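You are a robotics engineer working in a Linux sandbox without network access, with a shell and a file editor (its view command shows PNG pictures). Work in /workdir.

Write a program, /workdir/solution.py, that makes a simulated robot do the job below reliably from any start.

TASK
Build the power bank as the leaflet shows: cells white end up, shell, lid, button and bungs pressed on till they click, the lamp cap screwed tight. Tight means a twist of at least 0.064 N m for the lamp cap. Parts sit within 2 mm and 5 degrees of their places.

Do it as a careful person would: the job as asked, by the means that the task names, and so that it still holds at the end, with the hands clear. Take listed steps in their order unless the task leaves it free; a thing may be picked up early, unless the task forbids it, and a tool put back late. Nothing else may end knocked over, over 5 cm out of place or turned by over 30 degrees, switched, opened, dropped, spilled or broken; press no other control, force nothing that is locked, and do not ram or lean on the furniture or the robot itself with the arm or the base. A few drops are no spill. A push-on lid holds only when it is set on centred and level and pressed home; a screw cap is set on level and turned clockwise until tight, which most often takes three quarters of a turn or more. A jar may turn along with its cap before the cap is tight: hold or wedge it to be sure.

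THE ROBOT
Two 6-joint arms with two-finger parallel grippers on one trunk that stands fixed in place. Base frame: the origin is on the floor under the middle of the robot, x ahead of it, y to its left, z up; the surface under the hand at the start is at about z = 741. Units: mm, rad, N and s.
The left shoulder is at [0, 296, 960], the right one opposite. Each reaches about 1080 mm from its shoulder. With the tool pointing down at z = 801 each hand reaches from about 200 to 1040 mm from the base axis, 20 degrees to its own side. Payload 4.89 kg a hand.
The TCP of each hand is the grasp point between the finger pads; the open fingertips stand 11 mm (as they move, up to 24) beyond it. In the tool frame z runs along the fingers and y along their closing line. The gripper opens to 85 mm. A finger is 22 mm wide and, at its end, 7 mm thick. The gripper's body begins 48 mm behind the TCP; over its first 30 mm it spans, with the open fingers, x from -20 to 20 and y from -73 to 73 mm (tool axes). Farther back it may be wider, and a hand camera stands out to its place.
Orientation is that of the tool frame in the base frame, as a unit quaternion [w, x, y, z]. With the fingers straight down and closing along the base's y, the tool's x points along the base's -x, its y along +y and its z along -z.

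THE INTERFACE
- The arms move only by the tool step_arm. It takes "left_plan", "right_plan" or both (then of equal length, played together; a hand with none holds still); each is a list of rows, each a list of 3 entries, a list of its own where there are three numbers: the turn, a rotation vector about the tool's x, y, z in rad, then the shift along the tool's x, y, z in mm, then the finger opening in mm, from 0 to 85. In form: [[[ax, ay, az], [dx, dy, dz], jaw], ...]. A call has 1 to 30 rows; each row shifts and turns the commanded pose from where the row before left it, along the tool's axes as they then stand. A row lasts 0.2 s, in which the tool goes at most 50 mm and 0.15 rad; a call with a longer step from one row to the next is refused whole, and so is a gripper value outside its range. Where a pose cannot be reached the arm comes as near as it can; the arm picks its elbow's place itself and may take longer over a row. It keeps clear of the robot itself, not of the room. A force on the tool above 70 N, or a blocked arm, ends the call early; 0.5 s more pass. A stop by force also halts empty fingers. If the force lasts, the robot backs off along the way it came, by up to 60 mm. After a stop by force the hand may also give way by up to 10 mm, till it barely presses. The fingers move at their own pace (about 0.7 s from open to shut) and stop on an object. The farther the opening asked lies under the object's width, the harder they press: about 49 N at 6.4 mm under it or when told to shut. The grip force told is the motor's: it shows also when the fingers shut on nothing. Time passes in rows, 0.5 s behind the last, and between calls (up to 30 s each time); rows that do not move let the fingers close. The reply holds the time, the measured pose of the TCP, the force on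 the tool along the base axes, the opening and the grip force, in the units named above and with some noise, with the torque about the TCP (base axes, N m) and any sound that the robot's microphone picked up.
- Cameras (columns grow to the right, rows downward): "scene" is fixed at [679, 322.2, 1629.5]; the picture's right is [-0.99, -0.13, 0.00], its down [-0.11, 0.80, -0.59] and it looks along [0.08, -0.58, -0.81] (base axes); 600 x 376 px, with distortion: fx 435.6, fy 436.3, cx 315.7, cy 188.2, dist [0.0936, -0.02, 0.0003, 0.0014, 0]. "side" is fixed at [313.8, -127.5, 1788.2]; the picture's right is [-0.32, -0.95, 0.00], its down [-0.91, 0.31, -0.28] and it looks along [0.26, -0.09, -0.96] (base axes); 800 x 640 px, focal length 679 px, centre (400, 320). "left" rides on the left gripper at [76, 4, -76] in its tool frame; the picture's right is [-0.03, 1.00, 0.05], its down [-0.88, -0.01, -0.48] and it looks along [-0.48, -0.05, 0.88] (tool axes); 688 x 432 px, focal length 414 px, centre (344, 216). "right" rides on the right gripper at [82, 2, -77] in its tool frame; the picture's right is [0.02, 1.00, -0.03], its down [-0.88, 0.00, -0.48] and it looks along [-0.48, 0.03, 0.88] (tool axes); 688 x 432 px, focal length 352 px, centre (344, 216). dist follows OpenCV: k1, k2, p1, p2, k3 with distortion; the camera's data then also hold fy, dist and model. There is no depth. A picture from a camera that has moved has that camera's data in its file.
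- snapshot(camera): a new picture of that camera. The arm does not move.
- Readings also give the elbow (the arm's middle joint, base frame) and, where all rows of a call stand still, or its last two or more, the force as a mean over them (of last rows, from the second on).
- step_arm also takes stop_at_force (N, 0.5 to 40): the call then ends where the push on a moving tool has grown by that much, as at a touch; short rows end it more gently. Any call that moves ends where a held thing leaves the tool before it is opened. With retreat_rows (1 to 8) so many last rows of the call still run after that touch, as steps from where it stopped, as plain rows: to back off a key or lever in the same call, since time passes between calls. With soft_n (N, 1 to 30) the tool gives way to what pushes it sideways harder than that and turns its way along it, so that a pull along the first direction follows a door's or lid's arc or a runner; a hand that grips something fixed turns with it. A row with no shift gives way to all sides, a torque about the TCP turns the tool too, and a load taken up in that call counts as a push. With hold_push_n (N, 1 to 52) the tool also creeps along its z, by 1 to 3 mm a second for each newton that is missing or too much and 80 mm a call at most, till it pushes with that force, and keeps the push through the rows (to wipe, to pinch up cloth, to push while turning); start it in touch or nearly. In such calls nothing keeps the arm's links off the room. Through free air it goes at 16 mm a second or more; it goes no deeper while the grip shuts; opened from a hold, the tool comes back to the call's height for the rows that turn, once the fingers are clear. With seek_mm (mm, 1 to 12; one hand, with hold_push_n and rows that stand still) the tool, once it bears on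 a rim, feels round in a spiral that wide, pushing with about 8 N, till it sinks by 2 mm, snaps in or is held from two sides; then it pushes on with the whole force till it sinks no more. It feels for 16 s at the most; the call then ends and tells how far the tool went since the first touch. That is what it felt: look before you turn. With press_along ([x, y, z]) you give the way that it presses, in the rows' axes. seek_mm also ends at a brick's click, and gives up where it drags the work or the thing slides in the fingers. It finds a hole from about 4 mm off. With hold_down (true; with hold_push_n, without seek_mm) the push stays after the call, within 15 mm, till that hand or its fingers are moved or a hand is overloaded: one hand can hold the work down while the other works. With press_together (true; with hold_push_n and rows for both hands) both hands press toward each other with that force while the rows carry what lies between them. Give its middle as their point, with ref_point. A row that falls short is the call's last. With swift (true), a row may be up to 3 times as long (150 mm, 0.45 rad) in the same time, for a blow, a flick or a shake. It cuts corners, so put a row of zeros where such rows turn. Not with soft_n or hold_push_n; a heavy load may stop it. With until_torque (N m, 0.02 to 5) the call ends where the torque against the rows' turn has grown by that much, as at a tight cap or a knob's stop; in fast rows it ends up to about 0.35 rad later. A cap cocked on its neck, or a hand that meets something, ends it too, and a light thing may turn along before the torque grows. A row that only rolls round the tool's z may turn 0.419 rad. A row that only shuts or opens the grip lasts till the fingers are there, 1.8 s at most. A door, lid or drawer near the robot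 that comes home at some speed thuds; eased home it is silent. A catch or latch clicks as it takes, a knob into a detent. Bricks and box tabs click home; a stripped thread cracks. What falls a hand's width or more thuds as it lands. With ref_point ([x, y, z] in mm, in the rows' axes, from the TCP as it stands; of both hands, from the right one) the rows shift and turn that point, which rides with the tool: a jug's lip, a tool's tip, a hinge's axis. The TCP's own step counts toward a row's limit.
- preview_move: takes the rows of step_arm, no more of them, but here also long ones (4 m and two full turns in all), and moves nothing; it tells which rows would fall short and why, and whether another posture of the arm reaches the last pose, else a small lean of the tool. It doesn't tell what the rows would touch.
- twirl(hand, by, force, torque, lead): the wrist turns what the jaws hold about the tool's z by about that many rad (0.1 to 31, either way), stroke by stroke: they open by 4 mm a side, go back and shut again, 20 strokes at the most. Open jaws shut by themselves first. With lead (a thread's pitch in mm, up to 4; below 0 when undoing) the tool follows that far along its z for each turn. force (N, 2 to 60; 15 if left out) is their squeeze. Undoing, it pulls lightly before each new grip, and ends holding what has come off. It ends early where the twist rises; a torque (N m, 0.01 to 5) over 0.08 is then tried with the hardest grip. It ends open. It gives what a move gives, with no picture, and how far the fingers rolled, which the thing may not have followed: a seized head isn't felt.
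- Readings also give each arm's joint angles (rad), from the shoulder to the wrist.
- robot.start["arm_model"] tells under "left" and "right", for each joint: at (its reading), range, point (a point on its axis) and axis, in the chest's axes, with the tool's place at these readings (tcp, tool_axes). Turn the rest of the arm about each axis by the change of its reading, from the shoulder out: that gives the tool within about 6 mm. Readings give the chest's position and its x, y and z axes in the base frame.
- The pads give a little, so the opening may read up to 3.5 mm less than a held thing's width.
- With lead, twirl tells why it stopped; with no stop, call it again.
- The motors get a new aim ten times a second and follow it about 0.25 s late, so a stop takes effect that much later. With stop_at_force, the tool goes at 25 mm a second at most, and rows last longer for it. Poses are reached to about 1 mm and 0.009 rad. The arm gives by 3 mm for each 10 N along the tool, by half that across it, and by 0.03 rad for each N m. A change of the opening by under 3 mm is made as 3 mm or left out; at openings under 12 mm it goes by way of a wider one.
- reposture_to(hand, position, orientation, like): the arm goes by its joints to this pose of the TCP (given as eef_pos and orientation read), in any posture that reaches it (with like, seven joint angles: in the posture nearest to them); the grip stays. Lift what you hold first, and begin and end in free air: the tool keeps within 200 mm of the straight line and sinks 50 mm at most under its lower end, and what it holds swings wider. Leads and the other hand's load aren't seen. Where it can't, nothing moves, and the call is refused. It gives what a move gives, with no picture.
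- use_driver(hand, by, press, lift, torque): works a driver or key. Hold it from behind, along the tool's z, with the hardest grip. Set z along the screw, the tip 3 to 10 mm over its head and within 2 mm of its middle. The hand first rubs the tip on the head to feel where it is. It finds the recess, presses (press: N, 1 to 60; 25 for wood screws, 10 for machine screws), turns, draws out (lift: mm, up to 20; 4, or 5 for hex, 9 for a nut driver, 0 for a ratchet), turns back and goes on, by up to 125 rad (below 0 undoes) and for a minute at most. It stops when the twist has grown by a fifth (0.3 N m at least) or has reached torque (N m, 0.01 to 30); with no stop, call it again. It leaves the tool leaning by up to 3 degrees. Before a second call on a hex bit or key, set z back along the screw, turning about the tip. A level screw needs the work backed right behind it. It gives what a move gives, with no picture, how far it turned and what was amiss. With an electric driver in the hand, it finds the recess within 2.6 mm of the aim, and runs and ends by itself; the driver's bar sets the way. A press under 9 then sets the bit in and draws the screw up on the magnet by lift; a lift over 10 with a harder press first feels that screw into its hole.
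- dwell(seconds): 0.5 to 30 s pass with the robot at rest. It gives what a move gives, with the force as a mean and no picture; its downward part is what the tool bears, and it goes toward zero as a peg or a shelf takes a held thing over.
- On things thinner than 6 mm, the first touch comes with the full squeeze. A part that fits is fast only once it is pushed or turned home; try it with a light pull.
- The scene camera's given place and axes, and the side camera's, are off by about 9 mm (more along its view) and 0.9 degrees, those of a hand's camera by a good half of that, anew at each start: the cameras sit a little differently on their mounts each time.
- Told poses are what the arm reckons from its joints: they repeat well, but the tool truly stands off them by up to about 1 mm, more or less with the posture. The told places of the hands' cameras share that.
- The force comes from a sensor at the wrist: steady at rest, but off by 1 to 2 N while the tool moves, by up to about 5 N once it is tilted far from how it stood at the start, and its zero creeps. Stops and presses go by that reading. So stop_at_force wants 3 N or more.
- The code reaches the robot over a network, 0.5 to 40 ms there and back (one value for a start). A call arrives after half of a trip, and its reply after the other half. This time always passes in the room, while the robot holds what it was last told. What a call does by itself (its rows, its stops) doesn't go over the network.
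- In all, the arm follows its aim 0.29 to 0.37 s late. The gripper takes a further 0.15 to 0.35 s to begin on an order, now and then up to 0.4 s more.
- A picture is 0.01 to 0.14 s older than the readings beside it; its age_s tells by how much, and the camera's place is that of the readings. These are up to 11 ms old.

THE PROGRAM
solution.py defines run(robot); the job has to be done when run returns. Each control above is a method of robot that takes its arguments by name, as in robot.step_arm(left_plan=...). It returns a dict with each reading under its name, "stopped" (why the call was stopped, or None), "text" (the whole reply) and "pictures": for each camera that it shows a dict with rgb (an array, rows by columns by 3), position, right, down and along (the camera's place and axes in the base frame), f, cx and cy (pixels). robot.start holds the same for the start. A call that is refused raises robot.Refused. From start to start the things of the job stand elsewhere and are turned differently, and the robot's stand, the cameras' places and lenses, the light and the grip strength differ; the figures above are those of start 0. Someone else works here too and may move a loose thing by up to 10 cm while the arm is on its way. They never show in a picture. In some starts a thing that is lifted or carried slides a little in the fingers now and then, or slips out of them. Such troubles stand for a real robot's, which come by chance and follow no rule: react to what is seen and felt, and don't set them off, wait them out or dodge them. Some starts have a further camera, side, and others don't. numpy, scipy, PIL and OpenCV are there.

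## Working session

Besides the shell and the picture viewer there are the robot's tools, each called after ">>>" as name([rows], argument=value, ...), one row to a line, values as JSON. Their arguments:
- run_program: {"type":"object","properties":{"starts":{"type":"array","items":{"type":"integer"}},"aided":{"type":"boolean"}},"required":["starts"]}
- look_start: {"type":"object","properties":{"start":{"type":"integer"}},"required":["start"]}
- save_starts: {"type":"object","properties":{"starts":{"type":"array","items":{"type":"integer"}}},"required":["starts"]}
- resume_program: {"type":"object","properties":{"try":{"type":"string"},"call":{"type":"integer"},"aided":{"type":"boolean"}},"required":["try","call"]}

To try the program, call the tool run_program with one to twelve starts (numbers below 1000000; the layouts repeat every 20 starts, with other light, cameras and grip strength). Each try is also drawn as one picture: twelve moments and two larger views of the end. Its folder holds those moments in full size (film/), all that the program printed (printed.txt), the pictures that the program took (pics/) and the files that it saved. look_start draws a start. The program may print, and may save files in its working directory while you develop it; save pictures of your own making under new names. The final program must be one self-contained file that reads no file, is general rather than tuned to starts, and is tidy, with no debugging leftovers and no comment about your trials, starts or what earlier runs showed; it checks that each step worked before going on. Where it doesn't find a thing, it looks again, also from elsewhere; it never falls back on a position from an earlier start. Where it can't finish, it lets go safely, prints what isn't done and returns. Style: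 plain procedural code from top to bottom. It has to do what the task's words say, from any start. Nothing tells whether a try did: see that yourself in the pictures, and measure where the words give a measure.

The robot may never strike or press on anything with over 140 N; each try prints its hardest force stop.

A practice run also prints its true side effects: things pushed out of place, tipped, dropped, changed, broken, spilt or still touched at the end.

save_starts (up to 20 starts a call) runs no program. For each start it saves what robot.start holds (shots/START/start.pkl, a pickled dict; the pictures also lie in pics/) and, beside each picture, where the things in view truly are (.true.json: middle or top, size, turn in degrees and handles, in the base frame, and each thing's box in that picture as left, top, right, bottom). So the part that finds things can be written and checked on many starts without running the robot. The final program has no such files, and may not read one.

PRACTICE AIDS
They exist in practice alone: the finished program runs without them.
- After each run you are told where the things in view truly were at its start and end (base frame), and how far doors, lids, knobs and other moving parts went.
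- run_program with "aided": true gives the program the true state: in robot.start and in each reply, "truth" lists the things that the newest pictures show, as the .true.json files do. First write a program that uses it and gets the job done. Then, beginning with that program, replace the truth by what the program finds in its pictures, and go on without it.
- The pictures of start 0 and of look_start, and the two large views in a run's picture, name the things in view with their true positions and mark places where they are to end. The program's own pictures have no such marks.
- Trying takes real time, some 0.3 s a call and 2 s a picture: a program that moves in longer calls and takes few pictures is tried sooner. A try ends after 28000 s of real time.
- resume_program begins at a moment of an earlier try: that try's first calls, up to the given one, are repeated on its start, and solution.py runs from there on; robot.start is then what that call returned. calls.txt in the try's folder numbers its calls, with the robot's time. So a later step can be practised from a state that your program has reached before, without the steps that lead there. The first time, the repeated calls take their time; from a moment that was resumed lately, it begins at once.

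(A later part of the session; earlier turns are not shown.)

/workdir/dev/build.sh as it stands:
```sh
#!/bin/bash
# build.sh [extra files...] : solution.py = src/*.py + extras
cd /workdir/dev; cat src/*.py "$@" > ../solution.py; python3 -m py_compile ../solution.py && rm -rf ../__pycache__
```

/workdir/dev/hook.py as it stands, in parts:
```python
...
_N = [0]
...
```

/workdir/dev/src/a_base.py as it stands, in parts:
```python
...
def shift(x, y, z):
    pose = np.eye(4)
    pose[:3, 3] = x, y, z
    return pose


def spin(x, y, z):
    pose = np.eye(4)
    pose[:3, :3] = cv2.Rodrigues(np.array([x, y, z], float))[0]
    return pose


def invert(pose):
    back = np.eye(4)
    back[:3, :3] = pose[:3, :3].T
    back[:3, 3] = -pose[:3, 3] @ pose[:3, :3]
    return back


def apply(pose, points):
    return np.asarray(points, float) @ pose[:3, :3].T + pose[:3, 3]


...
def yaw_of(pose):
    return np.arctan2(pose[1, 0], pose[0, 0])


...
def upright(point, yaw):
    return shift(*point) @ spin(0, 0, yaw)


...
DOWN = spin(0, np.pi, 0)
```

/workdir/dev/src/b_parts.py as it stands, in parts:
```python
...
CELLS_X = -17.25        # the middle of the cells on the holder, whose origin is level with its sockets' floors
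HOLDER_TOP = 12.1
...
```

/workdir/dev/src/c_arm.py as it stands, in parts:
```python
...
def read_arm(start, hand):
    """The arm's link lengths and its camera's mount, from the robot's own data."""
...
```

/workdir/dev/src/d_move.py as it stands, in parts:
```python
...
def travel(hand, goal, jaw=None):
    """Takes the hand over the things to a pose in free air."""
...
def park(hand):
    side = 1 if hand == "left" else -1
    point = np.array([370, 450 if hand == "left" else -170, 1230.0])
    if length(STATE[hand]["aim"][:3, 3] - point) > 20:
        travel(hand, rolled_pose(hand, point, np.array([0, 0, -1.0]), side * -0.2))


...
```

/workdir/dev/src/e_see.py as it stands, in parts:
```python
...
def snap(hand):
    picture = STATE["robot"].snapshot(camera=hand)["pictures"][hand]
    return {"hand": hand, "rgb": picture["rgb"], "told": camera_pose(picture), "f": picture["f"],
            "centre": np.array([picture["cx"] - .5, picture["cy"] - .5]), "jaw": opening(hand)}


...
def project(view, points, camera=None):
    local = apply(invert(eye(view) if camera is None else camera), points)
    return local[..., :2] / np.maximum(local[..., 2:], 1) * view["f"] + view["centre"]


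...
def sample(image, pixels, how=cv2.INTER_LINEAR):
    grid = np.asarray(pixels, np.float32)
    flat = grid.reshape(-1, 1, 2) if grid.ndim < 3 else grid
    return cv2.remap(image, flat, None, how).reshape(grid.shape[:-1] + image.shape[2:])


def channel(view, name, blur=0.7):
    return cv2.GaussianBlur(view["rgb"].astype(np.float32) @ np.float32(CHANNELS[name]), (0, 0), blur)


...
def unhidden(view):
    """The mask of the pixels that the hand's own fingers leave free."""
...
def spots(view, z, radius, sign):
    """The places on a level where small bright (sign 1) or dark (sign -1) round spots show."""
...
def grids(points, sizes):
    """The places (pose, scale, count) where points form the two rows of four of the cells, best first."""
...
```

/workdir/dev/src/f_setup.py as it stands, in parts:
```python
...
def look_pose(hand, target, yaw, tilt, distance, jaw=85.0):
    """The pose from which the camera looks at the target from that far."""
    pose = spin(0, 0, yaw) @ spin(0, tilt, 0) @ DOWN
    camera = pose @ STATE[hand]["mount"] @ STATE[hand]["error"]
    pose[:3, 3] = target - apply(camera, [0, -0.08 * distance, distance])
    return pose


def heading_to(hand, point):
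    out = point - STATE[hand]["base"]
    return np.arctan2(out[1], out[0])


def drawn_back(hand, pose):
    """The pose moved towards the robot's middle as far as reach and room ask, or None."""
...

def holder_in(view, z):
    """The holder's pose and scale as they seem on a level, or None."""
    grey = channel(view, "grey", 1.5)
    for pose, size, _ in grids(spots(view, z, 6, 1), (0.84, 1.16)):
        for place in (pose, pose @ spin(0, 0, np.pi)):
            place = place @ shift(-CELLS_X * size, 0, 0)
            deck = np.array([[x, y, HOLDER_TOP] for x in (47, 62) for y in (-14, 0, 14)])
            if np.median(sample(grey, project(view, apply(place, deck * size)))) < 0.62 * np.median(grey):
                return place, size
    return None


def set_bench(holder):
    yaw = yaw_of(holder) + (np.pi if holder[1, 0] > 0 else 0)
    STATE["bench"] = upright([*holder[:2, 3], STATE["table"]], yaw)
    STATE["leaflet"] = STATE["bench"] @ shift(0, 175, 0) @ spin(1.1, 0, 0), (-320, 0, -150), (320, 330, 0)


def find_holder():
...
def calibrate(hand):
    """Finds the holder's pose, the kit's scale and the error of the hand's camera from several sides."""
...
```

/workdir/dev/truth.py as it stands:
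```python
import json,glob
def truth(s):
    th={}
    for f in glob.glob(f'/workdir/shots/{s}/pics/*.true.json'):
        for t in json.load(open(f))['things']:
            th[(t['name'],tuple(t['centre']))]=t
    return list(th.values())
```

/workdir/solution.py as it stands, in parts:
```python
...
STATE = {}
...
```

View /workdir/dev/v.png

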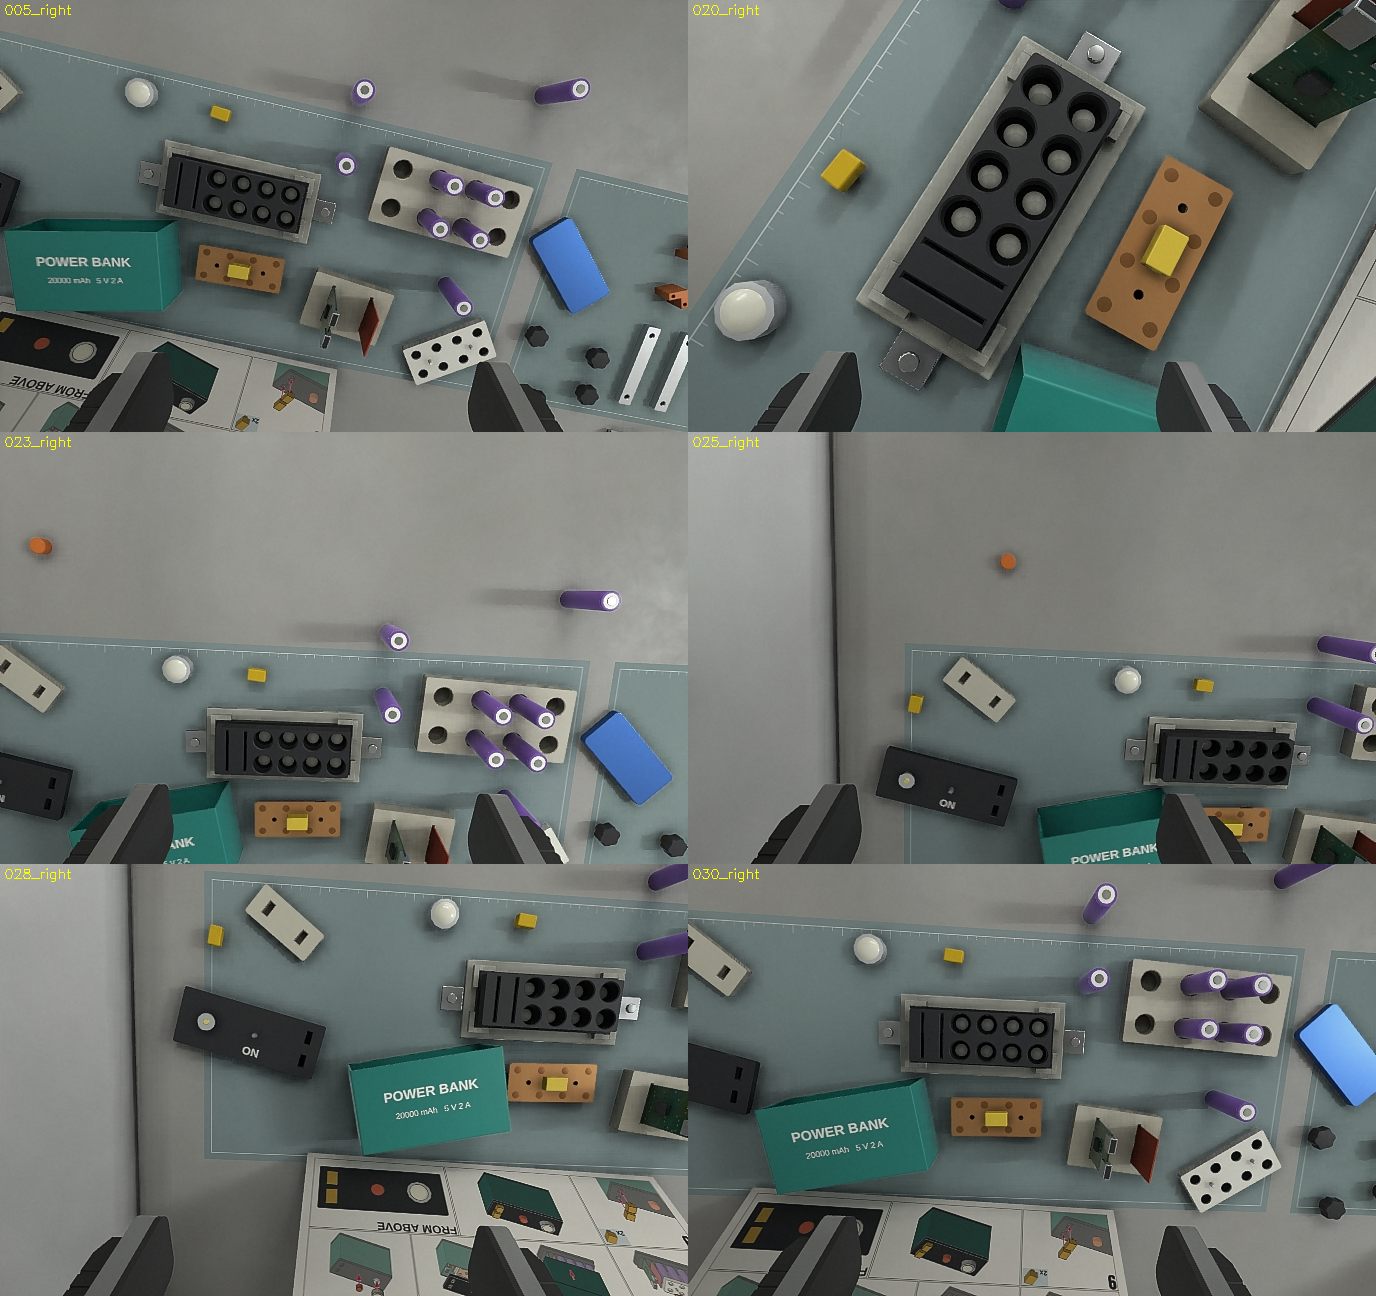

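```bash
cd /workdir/dev; cat > off.py <<'EOF'
import glob, pickle, sys, os, time
exec(''.join(open(f).read() for f in sorted(glob.glob('/workdir/dev/src/*.py'))))
np.set_printoptions(precision=2, suppress=True, linewidth=160)
def load(path):
    d = pickle.load(open(path, 'rb'))
    STATE.clear(); STATE.update(d['state'])
    return d['view']
def bgr(view): return np.ascontiguousarray(view['rgb'][..., ::-1])
def sheet(ims, cols, out='/workdir/dev/v.png', sc=1):
    ims = [cv2.resize(i, None, fx=sc, fy=sc, interpolation=cv2.INTER_CUBIC if sc > 1 else cv2.INTER_AREA) for i in ims]
    H = max(i.shape[0] for i in ims); W = max(i.shape[1] for i in ims)
    ims = [cv2.copyMakeBorder(i, 0, H - i.shape[0], 0, W - i.shape[1], 0) for i in ims]
    while len(ims) % cols: ims.append(ims[0] * 0)
    cv2.imwrite(out, np.vstack([np.hstack(ims[j:j + cols]) for j in range(0, len(ims), cols)]))
EOF
python3 - <<'EOF'
import pickle
d=pickle.load(open('/workdir/runs/007_start3/o0.pkl','rb'))
print(type(d), d.keys() if isinstance(d,dict) else len(d))
m=pickle.load(open('/workdir/dev/mats.pkl','rb'))
import numpy as np
for s,(yaw,c) in sorted(m.items()):
    y=np.radians(yaw); print(s, round(yaw), np.round(c))
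EOF
cat ../runs/007_start3/solution.py | tail -25
```

```text
<class 'dict'> dict_keys(['stopped', 'text', 'taken', 'pictures'])
0 -9 [ 544. -632.  741.]
1 -10 [ 588. -625.  746.]
2 10 [ 701. -493.  740.]
3 2 [ 664. -537.  737.]
4 -2 [ 567. -535.  732.]
5 14 [ 739. -387.  731.]
6 -12 [ 541. -652.  745.]
7 -7 [ 447. -729.  739.]
8 1 [ 375. -450.  739.]
9 -3 [ 842. -376.  746.]
10 -5 [ 581. -577.  739.]
11 8 [ 751. -434.  748.]
12 12 [ 676. -385.  737.]
13 13 [ 757. -381.  749.]
14 -11 [ 475. -683.  749.]
15 12 [ 730. -397.  744.]
16 9 [ 718. -439.  736.]
17 -10 [ 471. -600.  739.]
18 -11 [ 556. -605.  748.]
19 -13 [ 510. -627.  740.]
def snap(h,name):
    r=S['robot'].snapshot(camera=h)
    c=r['pictures'][h]
    cv2.imwrite(name+'.png',c['rgb'][:,:,::-1])
    pickle.dump(dict(r),open(name+'.pkl','wb'))
    return r
def look(h,target,dist,R,name):
    t,C=camrel(h)
    p=np.array(target)-dist*(R@C[:,2])-R@t
    move(h,p,R)
    return snap(h,name)
def start(robot):
    S['robot']=robot; S['last']=robot.start
def run(robot):
    start(robot)
    pickle.dump(dict(robot.start),open('start.pkl','wb'))
    move('left',[380,400,1200],DOWN,jaw=0)
    move('right',[380,-150,1230],rotz(-0.1)@DOWN,jaw=0)
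    snap('right','o0')
    move('right',[450,-150,1230],rotz(-0.6)@DOWN)
    snap('right','o1')
    move('right',[450,-150,1230],rotz(-0.2)@roty(-0.3)@DOWN)
    snap('right','o2')
    move('right',[380,-150,1230],rotz(0.4)@DOWN)
    snap('right','o3')
```

```bash
cd /workdir/dev; python3 - <<'EOF'
import re
s=open('src/f_setup.py').read()
a=s.index('def holder_in'); b=s.index('def set_bench')
s=s[:a]+'''def holder_in(view, z):
    """The holder's pose and scale as they seem on a level, or None."""
    grey = channel(view, "grey", 1.0)
    deck = np.array([[x, y, HOLDER_TOP] for x in (47, 60) for y in (-12, 0, 12)]
                    + [[x, 0, HOLDER_TOP] for x in (-42, -17, 8)])
    found, darkest = None, 0.62 * np.median(grey)
    for pose, size, count in grids(spots(view, z, 6, 1), (0.84, 1.16))[:12]:
        for place in (pose, pose @ spin(0, 0, np.pi)):
            place = place @ shift(-CELLS_X * size, 0, 0)
            pixels = project(view, apply(place, deck * size))
            shade = sample(grey, pixels).mean() + 8 * (8 - count)
            if shade < darkest and sample(unhidden(view), pixels, cv2.INTER_NEAREST).all():
                found, darkest = (place, size), shade
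    return found


'''+s[b:]
open('src/f_setup.py','w').write(s)
EOF
cat > t_gather.py <<'EOF'
def run(robot):
    STATE.update(robot=robot, reply=robot.start, table=741.0, scale=1.0)
    for hand in ("left", "right"):
        STATE[hand] = read_arm(robot.start, hand)
    park("left"); park("right")
    find_holder()
    calibrate("right")
    STATE["table"] = STATE["right"]["holder"][2, 3] - 12.2
    set_bench(STATE["right"]["holder"])
    B = STATE["bench"]
    things = _truth(_N[1])
    for hand, places in (("right", ((-60, -150), (230, -150), (230, 110), (-60, 110))), ("left", ((-330, 110), (-330, -150)))):
        if hand == "left":
            calibrate("left")
        STATE["tag"] = "survey"
        for x, y in places:
            pose = drawn_back(hand, look_pose(hand, apply(B, [x, y, 0]), yaw_of(B) + np.pi / 2, 0.25, 440))
            travel(hand, pose, 85)
            snap(hand)
        cells = 0
        for t in things:
            c = np.array(t["centre"])
            if (apply(invert(B), c)[0] < -150) != (hand == "left"):
                continue
            if "cell" in t["name"] and "spacer" not in t["name"]:
                cells += 1
                if cells > 1:
                    continue
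            top = np.array([c[0], c[1], max(t["foot_top_z"][1] + 60, STATE["table"] + 125)])
            pose = drawn_back(hand, upright(top, heading_to(hand, top)) @ DOWN)
            if pose is not None:
                STATE["tag"] = t["name"]
                try:
                    travel(hand, pose, 85)
                    snap(hand)
                except Trouble as e:
                    print(t["name"], e)
        STATE["tag"] = ""
EOF
python3 - <<'EOF'
import sys,json
sys.path.insert(0,'/workdir/dev')
from truth import truth
import pickle, numpy as np
T={}
for s in range(20):
    T[s]=truth(s)
    print(s,len(T[s]),end='; ')
pickle.dump(T,open('/workdir/dev/truth.pkl','wb'))
EOF
```

```text
0 16; 1 16; 2 16; 3 16; 4 16; 5 16; 6 16; 7 16; 8 16; 9 16; 10 16; 11 16; 12 16; 13 16; 14 16; 15 16; 16 16; 17 16; 18 16; 19 16; 
```

```bash
cd /workdir/dev; cat > hook.py <<'EOF'


import pickle as _pickle
_snap = snap
_N = [0]
_TRUTH = {}
class _Spy:
    def __init__(self, robot): self.robot = robot
    def snapshot(self, **k):
        r = self.robot.snapshot(**k)
        _N[1:] = [r.get("truth")]
        for t in r.get("truth") or []:
            _TRUTH[(t["name"], tuple(t["centre"]))] = t
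        return r
def snap(hand):
    robot = STATE["robot"]
    STATE["robot"] = _Spy(robot)
    view = _snap(hand)
    STATE["robot"] = robot
    _N[0] += 1
    state = {k: v for k, v in STATE.items() if k not in ("robot", "reply")}
    state["reply"] = {k: v for k, v in STATE["reply"].items() if k not in ("pictures", "arm_model")}
    _pickle.dump({"view": view, "state": state, "truth": _N[1]}, open("v%03d.pkl" % _N[0], "wb"))
    return view
EOF
python3 - <<'EOF'
s=open('t_gather.py').read()
s=s.replace('    things = _truth(_N[1])\n','').replace('for t in things:','for t in list(_TRUTH.values()):')
open('t_gather.py','w').write(s)
EOF
./build.sh hook.py t_gather.py
```

```text
(no output)
```

>>> run_program(starts=[22,23,24], aided=true)

```text
start 22: the program ran to its end; ended at 108 s after 61 calls; force stops 0; side effects: none; picture: runs/009_start22/film.png
truly, at the start (base frame, mm): purple cell middle [574.0, 100.0, 772.0], turned 142.0 degrees; purple cell middle [678.0, 183.0, 776.0], turned 118.0 degrees; purple cell middle [648.0, 135.0, 776.0], turned -17.0 degrees; purple cell middle [687.0, 146.0, 776.0], turned -154.0 degrees; purple cell middle [658.0, 97.0, 776.0], turned -135.0 degrees; purple cell middle [697.0, 108.0, 776.0], turned 89.0 degrees; purple cell middle [619.0, -92.0, 772.0], turned 101.0 degrees; purple cell middle [675.0, -190.0, 772.0], turned -136.0 degrees; fibre divider middle [787.0, 94.0, 774.0], turned -88.0 degrees; charging board middle [788.0, 51.0, 779.0], turned -88.0 degrees; cell spacer middle [576.0, -326.0, 748.0], turned -63.0 degrees; contact plate middle [868.0, -96.0, 754.0], turned -93.0 degrees; case shell middle [949.0, -378.0, 767.0], turned -8.0 degrees; case lid middle [530.0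, -3.0, 748.0], turned -12.0 degrees; lamp cap middle [579.0, -109.0, 747.0], turned -122.0 degrees; button cap middle [679.0, -471.0, 745.0], turned 65.0 degrees
truly, at the end (base frame, mm): purple cell middle [574.0, 100.0, 772.0], turned 142.0 degrees; purple cell middle [678.0, 183.0, 776.0], turned 118.0 degrees; purple cell middle [648.0, 135.0, 776.0], turned -17.0 degrees; purple cell middle [687.0, 146.0, 776.0], turned -154.0 degrees; purple cell middle [658.0, 97.0, 776.0], turned -135.0 degrees; purple cell middle [697.0, 108.0, 776.0], turned 89.0 degrees; purple cell middle [619.0, -92.0, 772.0], turned 101.0 degrees; purple cell middle [675.0, -190.0, 772.0], turned -136.0 degrees; fibre divider middle [787.0, 94.0, 774.0], turned -88.0 degrees; charging board middle [788.0, 51.0, 779.0], turned -88.0 degrees; cell spacer middle [576.0, -326.0, 748.0], turned -63.0 degrees; contact plate middle [868.0, -96.0, 754.0], turned -93.0 degrees; case shell middle [949.0, -378.0, 767.0], turned -8.0 degrees; case lid middle [530.0, -3.0, 748.0], turned -12.0 degrees; lamp cap middle [579.0, -109.0, 747.0], turned -122.0 degrees; button cap middle [679.0, -471.0, 745.0], turned 65.0 degrees
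right camera calibrated: scale 0.978, holder at [ 739.2 -100.   752.4]
left camera calibrated: scale 0.980, holder at [ 740.1 -100.1  752. ]

start 23: the program ran to its end; ended at 100 s after 61 calls; force stops 0; side effects: none; picture: runs/009_start23/film.png
truly, at the start (base frame, mm): purple cell middle [615.0, 6.0, 768.0], turned -133.0 degrees; purple cell middle [713.0, 159.0, 772.0], turned -131.0 degrees; purple cell middle [688.0, 109.0, 772.0], turned -10.0 degrees; purple cell middle [726.0, 123.0, 772.0], turned 142.0 degrees; purple cell middle [702.0, 73.0, 772.0], turned 138.0 degrees; purple cell middle [739.0, 87.0, 772.0], turned -111.0 degrees; purple cell middle [715.0, 37.0, 772.0], turned 68.0 degrees; purple cell middle [858.0, -101.0, 768.0], turned -61.0 degrees; fibre divider middle [858.0, 32.0, 770.0], turned -101.0 degrees; charging board middle [850.0, -9.0, 776.0], turned -101.0 degrees; cell spacer middle [912.0, -158.0, 755.0], turned 103.0 degrees; contact plate middle [875.0, 169.0, 742.0], turned 16.0 degrees; case shell middle [842.0, -465.0, 763.0], turned 84.0 degrees; case lid middle [609.0, -198.0, 745.0], turned -70.0 degrees; lamp cap middle [760.0, -399.0, 744.0], turned 153.0 degrees; button cap middle [864.0, -201.0, 742.0], turned -84.0 degrees
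truly, at the end (base frame, mm): purple cell middle [615.0, 6.0, 768.0], turned -133.0 degrees; purple cell middle [713.0, 159.0, 772.0], turned -131.0 degrees; purple cell middle [688.0, 109.0, 772.0], turned -10.0 degrees; purple cell middle [726.0, 123.0, 772.0], turned 142.0 degrees; purple cell middle [702.0, 73.0, 772.0], turned 138.0 degrees; purple cell middle [739.0, 87.0, 772.0], turned -111.0 degrees; purple cell middle [715.0, 37.0, 772.0], turned 68.0 degrees; purple cell middle [858.0, -101.0, 768.0], turned -61.0 degrees; fibre divider middle [858.0, 32.0, 770.0], turned -101.0 degrees; charging board middle [850.0, -9.0, 776.0], turned -101.0 degrees; cell spacer middle [912.0, -158.0, 755.0], turned 103.0 degrees; contact plate middle [875.0, 169.0, 742.0], turned 16.0 degrees; case shell middle [842.0, -465.0, 763.0], turned 84.0 degrees; case lid middle [609.0, -198.0, 745.0], turned -70.0 degrees; lamp cap middle [760.0, -399.0, 744.0], turned 153.0 degrees; button cap middle [864.0, -201.0, 742.0], turned -84.0 degrees
right camera calibrated: scale 0.961, holder at [ 759.3 -173.7  749.3]
left camera calibrated: scale 0.959, holder at [ 759.2 -173.5  748.9]

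start 24: the program ran to its end; ended at 101 s after 61 calls; force stops 0; side effects: none; picture: runs/009_start24/film.png
truly, at the start (base frame, mm): purple cell middle [702.0, 195.0, 765.0], turned 48.0 degrees; purple cell middle [816.0, 47.0, 765.0], turned 61.0 degrees; purple cell middle [553.0, 37.0, 769.0], turned 29.0 degrees; purple cell middle [748.0, 104.0, 765.0], turned -115.0 degrees; purple cell middle [543.0, -3.0, 769.0], turned 179.0 degrees; purple cell middle [584.0, -13.0, 769.0], turned -139.0 degrees; purple cell middle [585.0, -202.0, 765.0], turned 175.0 degrees; purple cell middle [748.0, -178.0, 765.0], turned -99.0 degrees; fibre divider middle [710.0, 27.0, 768.0], turned -90.0 degrees; charging board middle [710.0, -18.0, 773.0], turned -90.0 degrees; cell spacer middle [540.0, -275.0, 740.0], turned -4.0 degrees; contact plate middle [820.0, -119.0, 747.0], turned 80.0 degrees; case shell middle [800.0, -462.0, 773.0], turned -97.0 degrees; case lid middle [860.0, 145.0, 740.0], turned 17.0 degrees; lamp cap middle [632.0, -356.0, 740.0], turned -64.0 degrees; button cap middle [578.0, -551.0, 737.0], turned -121.0 degrees
truly, at the end (base frame, mm): purple cell middle [702.0, 195.0, 765.0], turned 48.0 degrees; purple cell middle [816.0, 47.0, 765.0], turned 61.0 degrees; purple cell middle [553.0, 37.0, 769.0], turned 29.0 degrees; purple cell middle [748.0, 104.0, 765.0], turned -115.0 degrees; purple cell middle [543.0, -3.0, 769.0], turned 179.0 degrees; purple cell middle [584.0, -13.0, 769.0], turned -139.0 degrees; purple cell middle [585.0, -202.0, 765.0], turned 175.0 degrees; purple cell middle [748.0, -178.0, 765.0], turned -99.0 degrees; fibre divider middle [710.0, 27.0, 768.0], turned -90.0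 degrees; charging board middle [710.0, -18.0, 773.0], turned -90.0 degrees; cell spacer middle [540.0, -275.0, 740.0], turned -4.0 degrees; contact plate middle [820.0, -119.0, 747.0], turned 80.0 degrees; case shell middle [800.0, -462.0, 773.0], turned -97.0 degrees; case lid middle [860.0, 145.0, 740.0], turned 17.0 degrees; lamp cap middle [632.0, -356.0, 740.0], turned -64.0 degrees; button cap middle [578.0, -551.0, 737.0], turned -121.0 degrees
right camera calibrated: scale 1.021, holder at [ 683.6 -177.1  744.8]
left camera calibrated: scale 1.022, holder at [ 683.6 -177.4  744.4]
```

>>> run_program(starts=[20,21,25,26,27,28,29,30,31], aided=true)

```text
start 20: the program ran to its end; ended at 99 s after 61 calls; force stops 0; side effects: none; picture: runs/010_start20/film.png
truly, at the start (base frame, mm): purple cell middle [566.0, 39.0, 771.0], turned -180.0 degrees; purple cell middle [801.0, 46.0, 771.0], turned -39.0 degrees; purple cell middle [592.0, -69.0, 775.0], turned 75.0 degrees; purple cell middle [772.0, -109.0, 771.0], turned 72.0 degrees; purple cell middle [585.0, -105.0, 775.0], turned 30.0 degrees; purple cell middle [623.0, -113.0, 775.0], turned -60.0 degrees; purple cell middle [677.0, -108.0, 771.0], turned 151.0 degrees; purple cell middle [713.0, -169.0, 771.0], turned 116.0 degrees; fibre divider middle [855.0, -117.0, 774.0], turned -82.0 degrees; charging board middle [860.0, -157.0, 779.0], turned -82.0 degrees; cell spacer middle [939.0, 24.0, 749.0], turned -150.0 degrees; contact plate middle [805.0, -255.0, 757.0], turned -111.0 degrees; case shell middle [773.0, -500.0, 767.0], turned -93.0 degrees; case lid middle [671.0, -510.0, 749.0], turned -80.0 degrees; lamp cap middle [674.0, -616.0, 748.0], turned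 -78.0 degrees; button cap middle [666.0, -659.0, 746.0], turned -118.0 degrees
truly, at the end (base frame, mm): purple cell middle [566.0, 39.0, 771.0], turned -180.0 degrees; purple cell middle [801.0, 46.0, 771.0], turned -39.0 degrees; purple cell middle [592.0, -69.0, 775.0], turned 75.0 degrees; purple cell middle [772.0, -109.0, 771.0], turned 72.0 degrees; purple cell middle [585.0, -105.0, 775.0], turned 30.0 degrees; purple cell middle [623.0, -113.0, 775.0], turned -60.0 degrees; purple cell middle [677.0, -108.0, 771.0], turned 151.0 degrees; purple cell middle [713.0, -169.0, 771.0], turned 116.0 degrees; fibre divider middle [855.0, -117.0, 774.0], turned -82.0 degrees; charging board middle [860.0, -157.0, 779.0], turned -82.0 degrees; cell spacer middle [939.0, 24.0, 749.0], turned -150.0 degrees; contact plate middle [805.0, -255.0, 757.0], turned -111.0 degrees; case shell middle [773.0, -500.0, 767.0], turned -93.0 degrees; case lid middle [671.0, -510.0, 749.0], turned -80.0 degrees; lamp cap middle [674.0, -616.0, 748.0], turned -78.0 degrees; button cap middle [666.0, -659.0, 746.0], turned -118.0 degrees
right camera calibrated: scale 0.926, holder at [ 707.7 -290.   752.5]
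left camera calibrated: scale 0.909, holder at [ 703.  -285.6  765.2]

start 21: the program crashed; ended at 84 s after 51 calls; force stops 0; side effects: none; picture: runs/010_start21/film.png
truly, at the start (base frame, mm): purple cell middle [625.0, 54.0, 781.0], turned -103.0 degrees; purple cell middle [854.0, -33.0, 781.0], turned -28.0 degrees; purple cell middle [734.0, -16.0, 785.0], turned -18.0 degrees; purple cell middle [778.0, -26.0, 785.0], turned -121.0 degrees; purple cell middle [724.0, -59.0, 785.0], turned 6.0 degrees; purple cell middle [768.0, -69.0, 785.0], turned -63.0 degrees; purple cell middle [638.0, -153.0, 781.0], turned -92.0 degrees; purple cell middle [710.0, -167.0, 781.0], turned 79.0 degrees; fibre divider middle [892.0, -131.0, 784.0], turned -106.0 degrees; charging board middle [879.0, -176.0, 790.0], turned -106.0 degrees; cell spacer middle [942.0, -21.0, 754.0], turned 114.0 degrees; contact plate middle [842.0, -282.0, 762.0], turned -98.0 degrees; case shell middle [834.0, -431.0, 775.0], turned -88.0 degrees; case lid middle [747.0, -608.0, 755.0], turned 67.0 degrees; lamp cap middle [648.0, -389.0, 754.0], turned 43.0 degrees; button cap middle [503.0, -506.0, 751.0], turned -89.0 degrees
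truly, at the end (base frame, mm): purple cell middle [625.0, 54.0, 781.0], turned -103.0 degrees; purple cell middle [854.0, -33.0, 781.0], turned -28.0 degrees; purple cell middle [734.0, -16.0, 785.0], turned -18.0 degrees; purple cell middle [778.0, -26.0, 785.0], turned -121.0 degrees; purple cell middle [724.0, -59.0, 785.0], turned 6.0 degrees; purple cell middle [768.0, -69.0, 785.0], turned -63.0 degrees; purple cell middle [638.0, -153.0, 781.0], turned -92.0 degrees; purple cell middle [710.0, -167.0, 781.0], turned 79.0 degrees; fibre divider middle [892.0, -131.0, 784.0], turned -106.0 degrees; charging board middle [879.0, -176.0, 790.0], turned -106.0 degrees; cell spacer middle [942.0, -21.0, 754.0], turned 114.0 degrees; contact plate middle [842.0, -282.0, 762.0], turned -98.0 degrees; case shell middle [834.0, -431.0, 775.0], turned -88.0 degrees; case lid middle [747.0, -608.0, 755.0], turned 67.0 degrees; lamp cap middle [648.0, -389.0, 754.0], turned 43.0 degrees; button cap middle [503.0, -506.0, 751.0], turned -89.0 degrees
right camera calibrated: scale 1.082, holder at [ 752.7 -285.9  758.6]
Traceback (most recent call last):
  File "solution.py", line 648, in run
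    calibrate("left")
    ~~~~~~~~~^^^^^^^^
  File "solution.py", line 608, in calibrate
    raise Trouble(f"the {hand} camera's pictures of the holder do not agree")
<run_path>.Trouble: the left camera's pictures of the holder do not agree

start 25: the program ran to its end; ended at 103 s after 61 calls; force stops 0; side effects: none; picture: runs/010_start25/film.png
truly, at the start (base frame, mm): purple cell middle [714.0, 306.0, 762.0], turned -166.0 degrees; purple cell middle [688.0, 238.0, 765.0], turned -35.0 degrees; purple cell middle [557.0, 201.0, 762.0], turned -11.0 degrees; purple cell middle [684.0, 201.0, 765.0], turned 165.0 degrees; purple cell middle [642.0, 168.0, 765.0], turned 19.0 degrees; purple cell middle [681.0, 164.0, 765.0], turned 92.0 degrees; purple cell middle [638.0, 130.0, 765.0], turned -78.0 degrees; purple cell middle [616.0, 25.0, 762.0], turned 175.0 degrees; fibre divider middle [821.0, 196.0, 764.0], turned -109.0 degrees; charging board middle [808.0, 158.0, 769.0], turned -109.0 degrees; cell spacer middle [886.0, 381.0, 739.0], turned -166.0 degrees; contact plate middle [905.0, -2.0, 746.0], turned -92.0 degrees; case shell middle [938.0, -204.0, 757.0], turned 136.0 degrees; case lid middle [836.0, -290.0, 739.0], turned -84.0 degrees; lamp cap middle [702.0, -201.0, 738.0], turned -85.0 degrees; button cap middle [1014.0, -312.0, 736.0], turned -40.0 degrees
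truly, at the end (base frame, mm): purple cell middle [714.0, 306.0, 762.0], turned -166.0 degrees; purple cell middle [688.0, 238.0, 765.0], turned -35.0 degrees; purple cell middle [557.0, 201.0, 762.0], turned -11.0 degrees; purple cell middle [684.0, 201.0, 765.0], turned 165.0 degrees; purple cell middle [642.0, 168.0, 765.0], turned 19.0 degrees; purple cell middle [681.0, 164.0, 765.0], turned 92.0 degrees; purple cell middle [638.0, 130.0, 765.0], turned -78.0 degrees; purple cell middle [616.0, 25.0, 762.0], turned 175.0 degrees; fibre divider middle [821.0, 196.0, 764.0], turned -109.0 degrees; charging board middle [808.0, 158.0, 769.0], turned -109.0 degrees; cell spacer middle [886.0, 381.0, 739.0], turned -166.0 degrees; contact plate middle [905.0, -2.0, 746.0], turned -92.0 degrees; case shell middle [938.0, -204.0, 757.0], turned 136.0 degrees; case lid middle [836.0, -290.0, 739.0], turned -84.0 degrees; lamp cap middle [702.0, -201.0, 738.0], turned -85.0 degrees; button cap middle [1014.0, -312.0, 736.0], turned -40.0 degrees
right camera calibrated: scale 0.932, holder at [757.4 -10.5 743.3]
left camera calibrated: scale 0.934, holder at [757.3 -10.2 742.8]

start 26: the program crashed; ended at 85 s after 49 calls; force stops 0; side effects: none; picture: runs/010_start26/film.png
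truly, at the start (base frame, mm): purple cell middle [751.0, -100.0, 776.0], turned -141.0 degrees; purple cell middle [653.0, -47.0, 780.0], turned -66.0 degrees; purple cell middle [605.0, -75.0, 780.0], turned -50.0 degrees; purple cell middle [644.0, -85.0, 780.0], turned 102.0 degrees; purple cell middle [595.0, -112.0, 780.0], turned -2.0 degrees; purple cell middle [635.0, -122.0, 780.0], turned 59.0 degrees; purple cell middle [586.0, -150.0, 780.0], turned 61.0 degrees; purple cell middle [823.0, -224.0, 776.0], turned -80.0 degrees; fibre divider middle [804.0, -123.0, 779.0], turned -113.0 degrees; charging board middle [787.0, -162.0, 784.0], turned -113.0 degrees; cell spacer middle [770.0, 10.0, 753.0], turned 86.0 degrees; contact plate middle [856.0, -317.0, 759.0], turned -120.0 degrees; case shell middle [800.0, -548.0, 771.0], turned 143.0 degrees; case lid middle [541.0, -302.0, 753.0], turned 6.0 degrees; lamp cap middle [578.0, -395.0, 752.0], turned -77.0 degrees; button cap middle [660.0, -422.0, 750.0], turned -112.0 degrees
truly, at the end (base frame, mm): purple cell middle [751.0, -100.0, 776.0], turned -141.0 degrees; purple cell middle [653.0, -47.0, 780.0], turned -66.0 degrees; purple cell middle [605.0, -75.0, 780.0], turned -50.0 degrees; purple cell middle [644.0, -85.0, 780.0], turned 102.0 degrees; purple cell middle [595.0, -112.0, 780.0], turned -2.0 degrees; purple cell middle [635.0, -122.0, 780.0], turned 59.0 degrees; purple cell middle [586.0, -150.0, 780.0], turned 61.0 degrees; purple cell middle [823.0, -224.0, 776.0], turned -80.0 degrees; fibre divider middle [804.0, -123.0, 779.0], turned -113.0 degrees; charging board middle [787.0, -162.0, 784.0], turned -113.0 degrees; cell spacer middle [770.0, 10.0, 753.0], turned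 86.0 degrees; contact plate middle [856.0, -317.0, 759.0], turned -120.0 degrees; case shell middle [800.0, -548.0, 771.0], turned 143.0 degrees; case lid middle [541.0, -302.0, 753.0], turned 6.0 degrees; lamp cap middle [578.0, -395.0, 752.0], turned -77.0 degrees; button cap middle [660.0, -422.0, 750.0], turned -112.0 degrees
right camera calibrated: scale 0.962, holder at [ 719.5 -320.2  756.7]
Traceback (most recent call last):
  File "solution.py", line 648, in run
    calibrate("left")
    ~~~~~~~~~^^^^^^^^
  File "solution.py", line 592, in calibrate
    raise Trouble(f"the {hand} camera saw the holder too seldom")
<run_path>.Trouble: the left camera saw the holder too seldom

start 27: the program crashed; ended at 86 s after 49 calls; force stops 0; side effects: none; picture: runs/010_start27/film.png
truly, at the start (base frame, mm): purple cell middle [646.0, -33.0, 769.0], turned -105.0 degrees; purple cell middle [632.0, -104.0, 773.0], turned 138.0 degrees; purple cell middle [587.0, -132.0, 773.0], turned -158.0 degrees; purple cell middle [624.0, -141.0, 773.0], turned 52.0 degrees; purple cell middle [579.0, -168.0, 773.0], turned -146.0 degrees; purple cell middle [617.0, -177.0, 773.0], turned 5.0 degrees; purple cell middle [571.0, -205.0, 773.0], turned 114.0 degrees; purple cell middle [519.0, -297.0, 769.0], turned 156.0 degrees; fibre divider middle [708.0, -198.0, 772.0], turned -100.0 degrees; charging board middle [701.0, -238.0, 777.0], turned -100.0 degrees; cell spacer middle [436.0, -190.0, 747.0], turned -80.0 degrees; contact plate middle [714.0, -420.0, 754.0], turned -99.0 degrees; case shell middle [610.0, -655.0, 776.0], turned -97.0 degrees; case lid middle [381.0, -343.0, 747.0], turned -153.0 degrees; lamp cap middle [613.0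, -526.0, 746.0], turned -144.0 degrees; button cap middle [696.0, -421.0, 744.0], turned -121.0 degrees
truly, at the end (base frame, mm): purple cell middle [646.0, -33.0, 769.0], turned -105.0 degrees; purple cell middle [632.0, -104.0, 773.0], turned 138.0 degrees; purple cell middle [587.0, -132.0, 773.0], turned -158.0 degrees; purple cell middle [624.0, -141.0, 773.0], turned 52.0 degrees; purple cell middle [579.0, -168.0, 773.0], turned -146.0 degrees; purple cell middle [617.0, -177.0, 773.0], turned 5.0 degrees; purple cell middle [571.0, -205.0, 773.0], turned 114.0 degrees; purple cell middle [519.0, -297.0, 769.0], turned 156.0 degrees; fibre divider middle [708.0, -198.0, 772.0], turned -100.0 degrees; charging board middle [701.0, -238.0, 777.0], turned -100.0 degrees; cell spacer middle [436.0, -190.0, 747.0], turned -80.0 degrees; contact plate middle [714.0, -420.0, 754.0], turned -99.0 degrees; case shell middle [610.0, -655.0, 776.0], turned -97.0 degrees; case lid middle [381.0, -343.0, 747.0], turned -153.0 degrees; lamp cap middle [613.0, -526.0, 746.0], turned -144.0 degrees; button cap middle [696.0, -421.0, 744.0], turned -121.0 degrees
right camera calibrated: scale 0.925, holder at [ 599.1 -381.7  750.6]
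Traceback (most recent call last):
  File "solution.py", line 648, in run
    calibrate("left")
    ~~~~~~~~~^^^^^^^^
  File "solution.py", line 608, in calibrate
    raise Trouble(f"the {hand} camera's pictures of the holder do not agree")
<run_path>.Trouble: the left camera's pictures of the holder do not agree

start 28: the program ran to its end; ended at 99 s after 61 calls; force stops 0; side effects: none; picture: runs/010_start28/film.png
truly, at the start (base frame, mm): purple cell middle [492.0, 132.0, 769.0], turned -62.0 degrees; purple cell middle [727.0, 173.0, 773.0], turned -170.0 degrees; purple cell middle [687.0, 136.0, 773.0], turned 14.0 degrees; purple cell middle [727.0, 136.0, 773.0], turned -81.0 degrees; purple cell middle [687.0, 99.0, 773.0], turned -151.0 degrees; purple cell middle [726.0, 98.0, 773.0], turned 125.0 degrees; purple cell middle [668.0, -6.0, 769.0], turned -156.0 degrees; purple cell middle [671.0, -143.0, 769.0], turned -123.0 degrees; fibre divider middle [850.0, 47.0, 772.0], turned -113.0 degrees; charging board middle [834.0, 9.0, 777.0], turned -113.0 degrees; cell spacer middle [845.0, -138.0, 756.0], turned 95.0 degrees; contact plate middle [831.0, 161.0, 744.0], turned 166.0 degrees; case shell middle [938.0, -462.0, 765.0], turned 121.0 degrees; case lid middle [769.0, -329.0, 747.0], turned -171.0 degrees; lamp cap middle [655.0, -320.0, 746.0], turned 13.0 degrees; button cap middle [597.0, -186.0, 744.0], turned -101.0 degrees
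truly, at the end (base frame, mm): purple cell middle [492.0, 132.0, 769.0], turned -62.0 degrees; purple cell middle [727.0, 173.0, 773.0], turned -170.0 degrees; purple cell middle [687.0, 136.0, 773.0], turned 14.0 degrees; purple cell middle [727.0, 136.0, 773.0], turned -81.0 degrees; purple cell middle [687.0, 99.0, 773.0], turned -151.0 degrees; purple cell middle [726.0, 98.0, 773.0], turned 125.0 degrees; purple cell middle [668.0, -6.0, 769.0], turned -156.0 degrees; purple cell middle [671.0, -143.0, 769.0], turned -123.0 degrees; fibre divider middle [850.0, 47.0, 772.0], turned -113.0 degrees; charging board middle [834.0, 9.0, 777.0], turned -113.0 degrees; cell spacer middle [845.0, -138.0, 756.0], turned 95.0 degrees; contact plate middle [831.0, 161.0, 744.0], turned 166.0 degrees; case shell middle [938.0, -462.0, 765.0], turned 121.0 degrees; case lid middle [769.0, -329.0, 747.0], turned -171.0 degrees; lamp cap middle [655.0, -320.0, 746.0], turned 13.0 degrees; button cap middle [597.0, -186.0, 744.0], turned -101.0 degrees
right camera calibrated: scale 0.939, holder at [ 758.  -153.2  750. ]
left camera calibrated: scale 0.940, holder at [ 758.1 -153.6  750.9]

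start 29: the program ran to its end; ended at 105 s after 61 calls; force stops 0; side effects: none; picture: runs/010_start29/film.png
truly, at the start (base frame, mm): purple cell middle [526.0, 116.0, 779.0], turned -6.0 degrees; purple cell middle [672.0, -9.0, 779.0], turned -26.0 degrees; purple cell middle [521.0, 3.0, 783.0], turned 7.0 degrees; purple cell middle [559.0, 19.0, 783.0], turned 172.0 degrees; purple cell middle [537.0, -34.0, 783.0], turned 117.0 degrees; purple cell middle [575.0, -17.0, 783.0], turned -79.0 degrees; purple cell middle [496.0, -246.0, 779.0], turned 127.0 degrees; purple cell middle [561.0, -148.0, 779.0], turned -15.0 degrees; fibre divider middle [774.0, -43.0, 781.0], turned -71.0 degrees; charging board middle [789.0, -84.0, 787.0], turned -71.0 degrees; cell spacer middle [760.0, -345.0, 765.0], turned 92.0 degrees; contact plate middle [752.0, 60.0, 752.0], turned -115.0 degrees; case shell middle [757.0, -501.0, 786.0], turned -101.0 degrees; case lid middle [558.0, -409.0, 755.0], turned -40.0 degrees; lamp cap middle [845.0, -569.0, 754.0], turned 161.0 degrees; button cap middle [561.0, -255.0, 751.0], turned 115.0 degrees
truly, at the end (base frame, mm): purple cell middle [526.0, 116.0, 779.0], turned -6.0 degrees; purple cell middle [672.0, -9.0, 779.0], turned -26.0 degrees; purple cell middle [521.0, 3.0, 783.0], turned 7.0 degrees; purple cell middle [559.0, 19.0, 783.0], turned 172.0 degrees; purple cell middle [537.0, -34.0, 783.0], turned 117.0 degrees; purple cell middle [575.0, -17.0, 783.0], turned -79.0 degrees; purple cell middle [496.0, -246.0, 779.0], turned 127.0 degrees; purple cell middle [561.0, -148.0, 779.0], turned -15.0 degrees; fibre divider middle [774.0, -43.0, 781.0], turned -71.0 degrees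; charging board middle [789.0, -84.0, 787.0], turned -71.0 degrees; cell spacer middle [760.0, -345.0, 765.0], turned 92.0 degrees; contact plate middle [752.0, 60.0, 752.0], turned -115.0 degrees; case shell middle [757.0, -501.0, 786.0], turned -101.0 degrees; case lid middle [558.0, -409.0, 755.0], turned -40.0 degrees; lamp cap middle [845.0, -569.0, 754.0], turned 161.0 degrees; button cap middle [561.0, -255.0, 751.0], turned 115.0 degrees
right camera calibrated: scale 0.997, holder at [ 632.6 -237.2  758.6]
left camera calibrated: scale 0.996, holder at [ 632.8 -237.2  758.4]

start 30: the program ran to its end; ended at 103 s after 61 calls; force stops 0; side effects: none; picture: runs/010_start30/film.png
truly, at the start (base frame, mm): purple cell middle [549.0, -40.0, 772.0], turned 24.0 degrees; purple cell middle [742.0, 62.0, 777.0], turned 165.0 degrees; purple cell middle [684.0, 49.0, 777.0], turned -58.0 degrees; purple cell middle [721.0, 27.0, 777.0], turned -160.0 degrees; purple cell middle [663.0, 14.0, 777.0], turned 18.0 degrees; purple cell middle [700.0, -8.0, 777.0], turned 76.0 degrees; purple cell middle [642.0, -21.0, 777.0], turned 175.0 degrees; purple cell middle [844.0, -361.0, 772.0], turned 64.0 degrees; fibre divider middle [794.0, -50.0, 775.0], turned -98.0 degrees; charging board middle [788.0, -94.0, 781.0], turned -98.0 degrees; cell spacer middle [851.0, -212.0, 758.0], turned 86.0 degrees; contact plate middle [905.0, 94.0, 744.0], turned 163.0 degrees; case shell middle [856.0, -528.0, 767.0], turned 105.0 degrees; case lid middle [724.0, -408.0, 748.0], turned 0.0 degrees; lamp cap middle [713.0, -599.0, 747.0], turned -56.0 degrees; button cap middle [713.0, -532.0, 744.0], turned -135.0 degrees
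truly, at the end (base frame, mm): purple cell middle [549.0, -40.0, 772.0], turned 24.0 degrees; purple cell middle [742.0, 62.0, 777.0], turned 165.0 degrees; purple cell middle [684.0, 49.0, 777.0], turned -58.0 degrees; purple cell middle [721.0, 27.0, 777.0], turned -160.0 degrees; purple cell middle [663.0, 14.0, 777.0], turned 18.0 degrees; purple cell middle [700.0, -8.0, 777.0], turned 76.0 degrees; purple cell middle [642.0, -21.0, 777.0], turned 175.0 degrees; purple cell middle [844.0, -361.0, 772.0], turned 64.0 degrees; fibre divider middle [794.0, -50.0, 775.0], turned -98.0 degrees; charging board middle [788.0, -94.0, 781.0], turned -98.0 degrees; cell spacer middle [851.0, -212.0, 758.0], turned 86.0 degrees; contact plate middle [905.0, 94.0, 744.0], turned 163.0 degrees; case shell middle [856.0, -528.0, 767.0], turned 105.0 degrees; case lid middle [724.0, -408.0, 748.0], turned 0.0 degrees; lamp cap middle [713.0, -599.0, 747.0], turned -56.0 degrees; button cap middle [713.0, -532.0, 744.0], turned -135.0 degrees
right camera calibrated: scale 1.020, holder at [ 718.9 -226.3  752.4]
left camera calibrated: scale 1.017, holder at [ 717.6 -226.6  753. ]

start 31: the program ran to its end; ended at 102 s after 61 calls; force stops 0; side effects: none; picture: runs/010_start31/film.png
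truly, at the start (base frame, mm): purple cell middle [558.0, 91.0, 782.0], turned -24.0 degrees; purple cell middle [769.0, 255.0, 786.0], turned -85.0 degrees; purple cell middle [729.0, 211.0, 786.0], turned -33.0 degrees; purple cell middle [772.0, 214.0, 786.0], turned 40.0 degrees; purple cell middle [732.0, 169.0, 786.0], turned 165.0 degrees; purple cell middle [776.0, 172.0, 786.0], turned 143.0 degrees; purple cell middle [675.0, -192.0, 782.0], turned -59.0 degrees; purple cell middle [768.0, -220.0, 782.0], turned 53.0 degrees; fibre divider middle [875.0, 164.0, 784.0], turned -114.0 degrees; charging board middle [856.0, 123.0, 790.0], turned -114.0 degrees; cell spacer middle [621.0, -20.0, 756.0], turned -99.0 degrees; contact plate middle [927.0, -118.0, 763.0], turned -78.0 degrees; case shell middle [1081.0, -331.0, 776.0], turned 28.0 degrees; case lid middle [899.0, -358.0, 757.0], turned -73.0 degrees; lamp cap middle [672.0, -346.0, 756.0], turned -62.0 degrees; button cap middle [737.0, -80.0, 753.0], turned 123.0 degrees
truly, at the end (base frame, mm): purple cell middle [558.0, 91.0, 782.0], turned -24.0 degrees; purple cell middle [769.0, 255.0, 786.0], turned -85.0 degrees; purple cell middle [729.0, 211.0, 786.0], turned -33.0 degrees; purple cell middle [772.0, 214.0, 786.0], turned 40.0 degrees; purple cell middle [732.0, 169.0, 786.0], turned 165.0 degrees; purple cell middle [776.0, 172.0, 786.0], turned 143.0 degrees; purple cell middle [675.0, -192.0, 782.0], turned -59.0 degrees; purple cell middle [768.0, -220.0, 782.0], turned 53.0 degrees; fibre divider middle [875.0, 164.0, 784.0], turned -114.0 degrees; charging board middle [856.0, 123.0, 790.0], turned -114.0 degrees; cell spacer middle [621.0, -20.0, 756.0], turned -99.0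 degrees; contact plate middle [927.0, -118.0, 763.0], turned -78.0 degrees; case shell middle [1081.0, -331.0, 776.0], turned 28.0 degrees; case lid middle [899.0, -358.0, 757.0], turned -73.0 degrees; lamp cap middle [672.0, -346.0, 756.0], turned -62.0 degrees; button cap middle [737.0, -80.0, 753.0], turned 123.0 degrees
right camera calibrated: scale 1.046, holder at [808.8 -59.3 761.2]
left camera calibrated: scale 1.043, holder at [809.3 -60.6 760.7]
```

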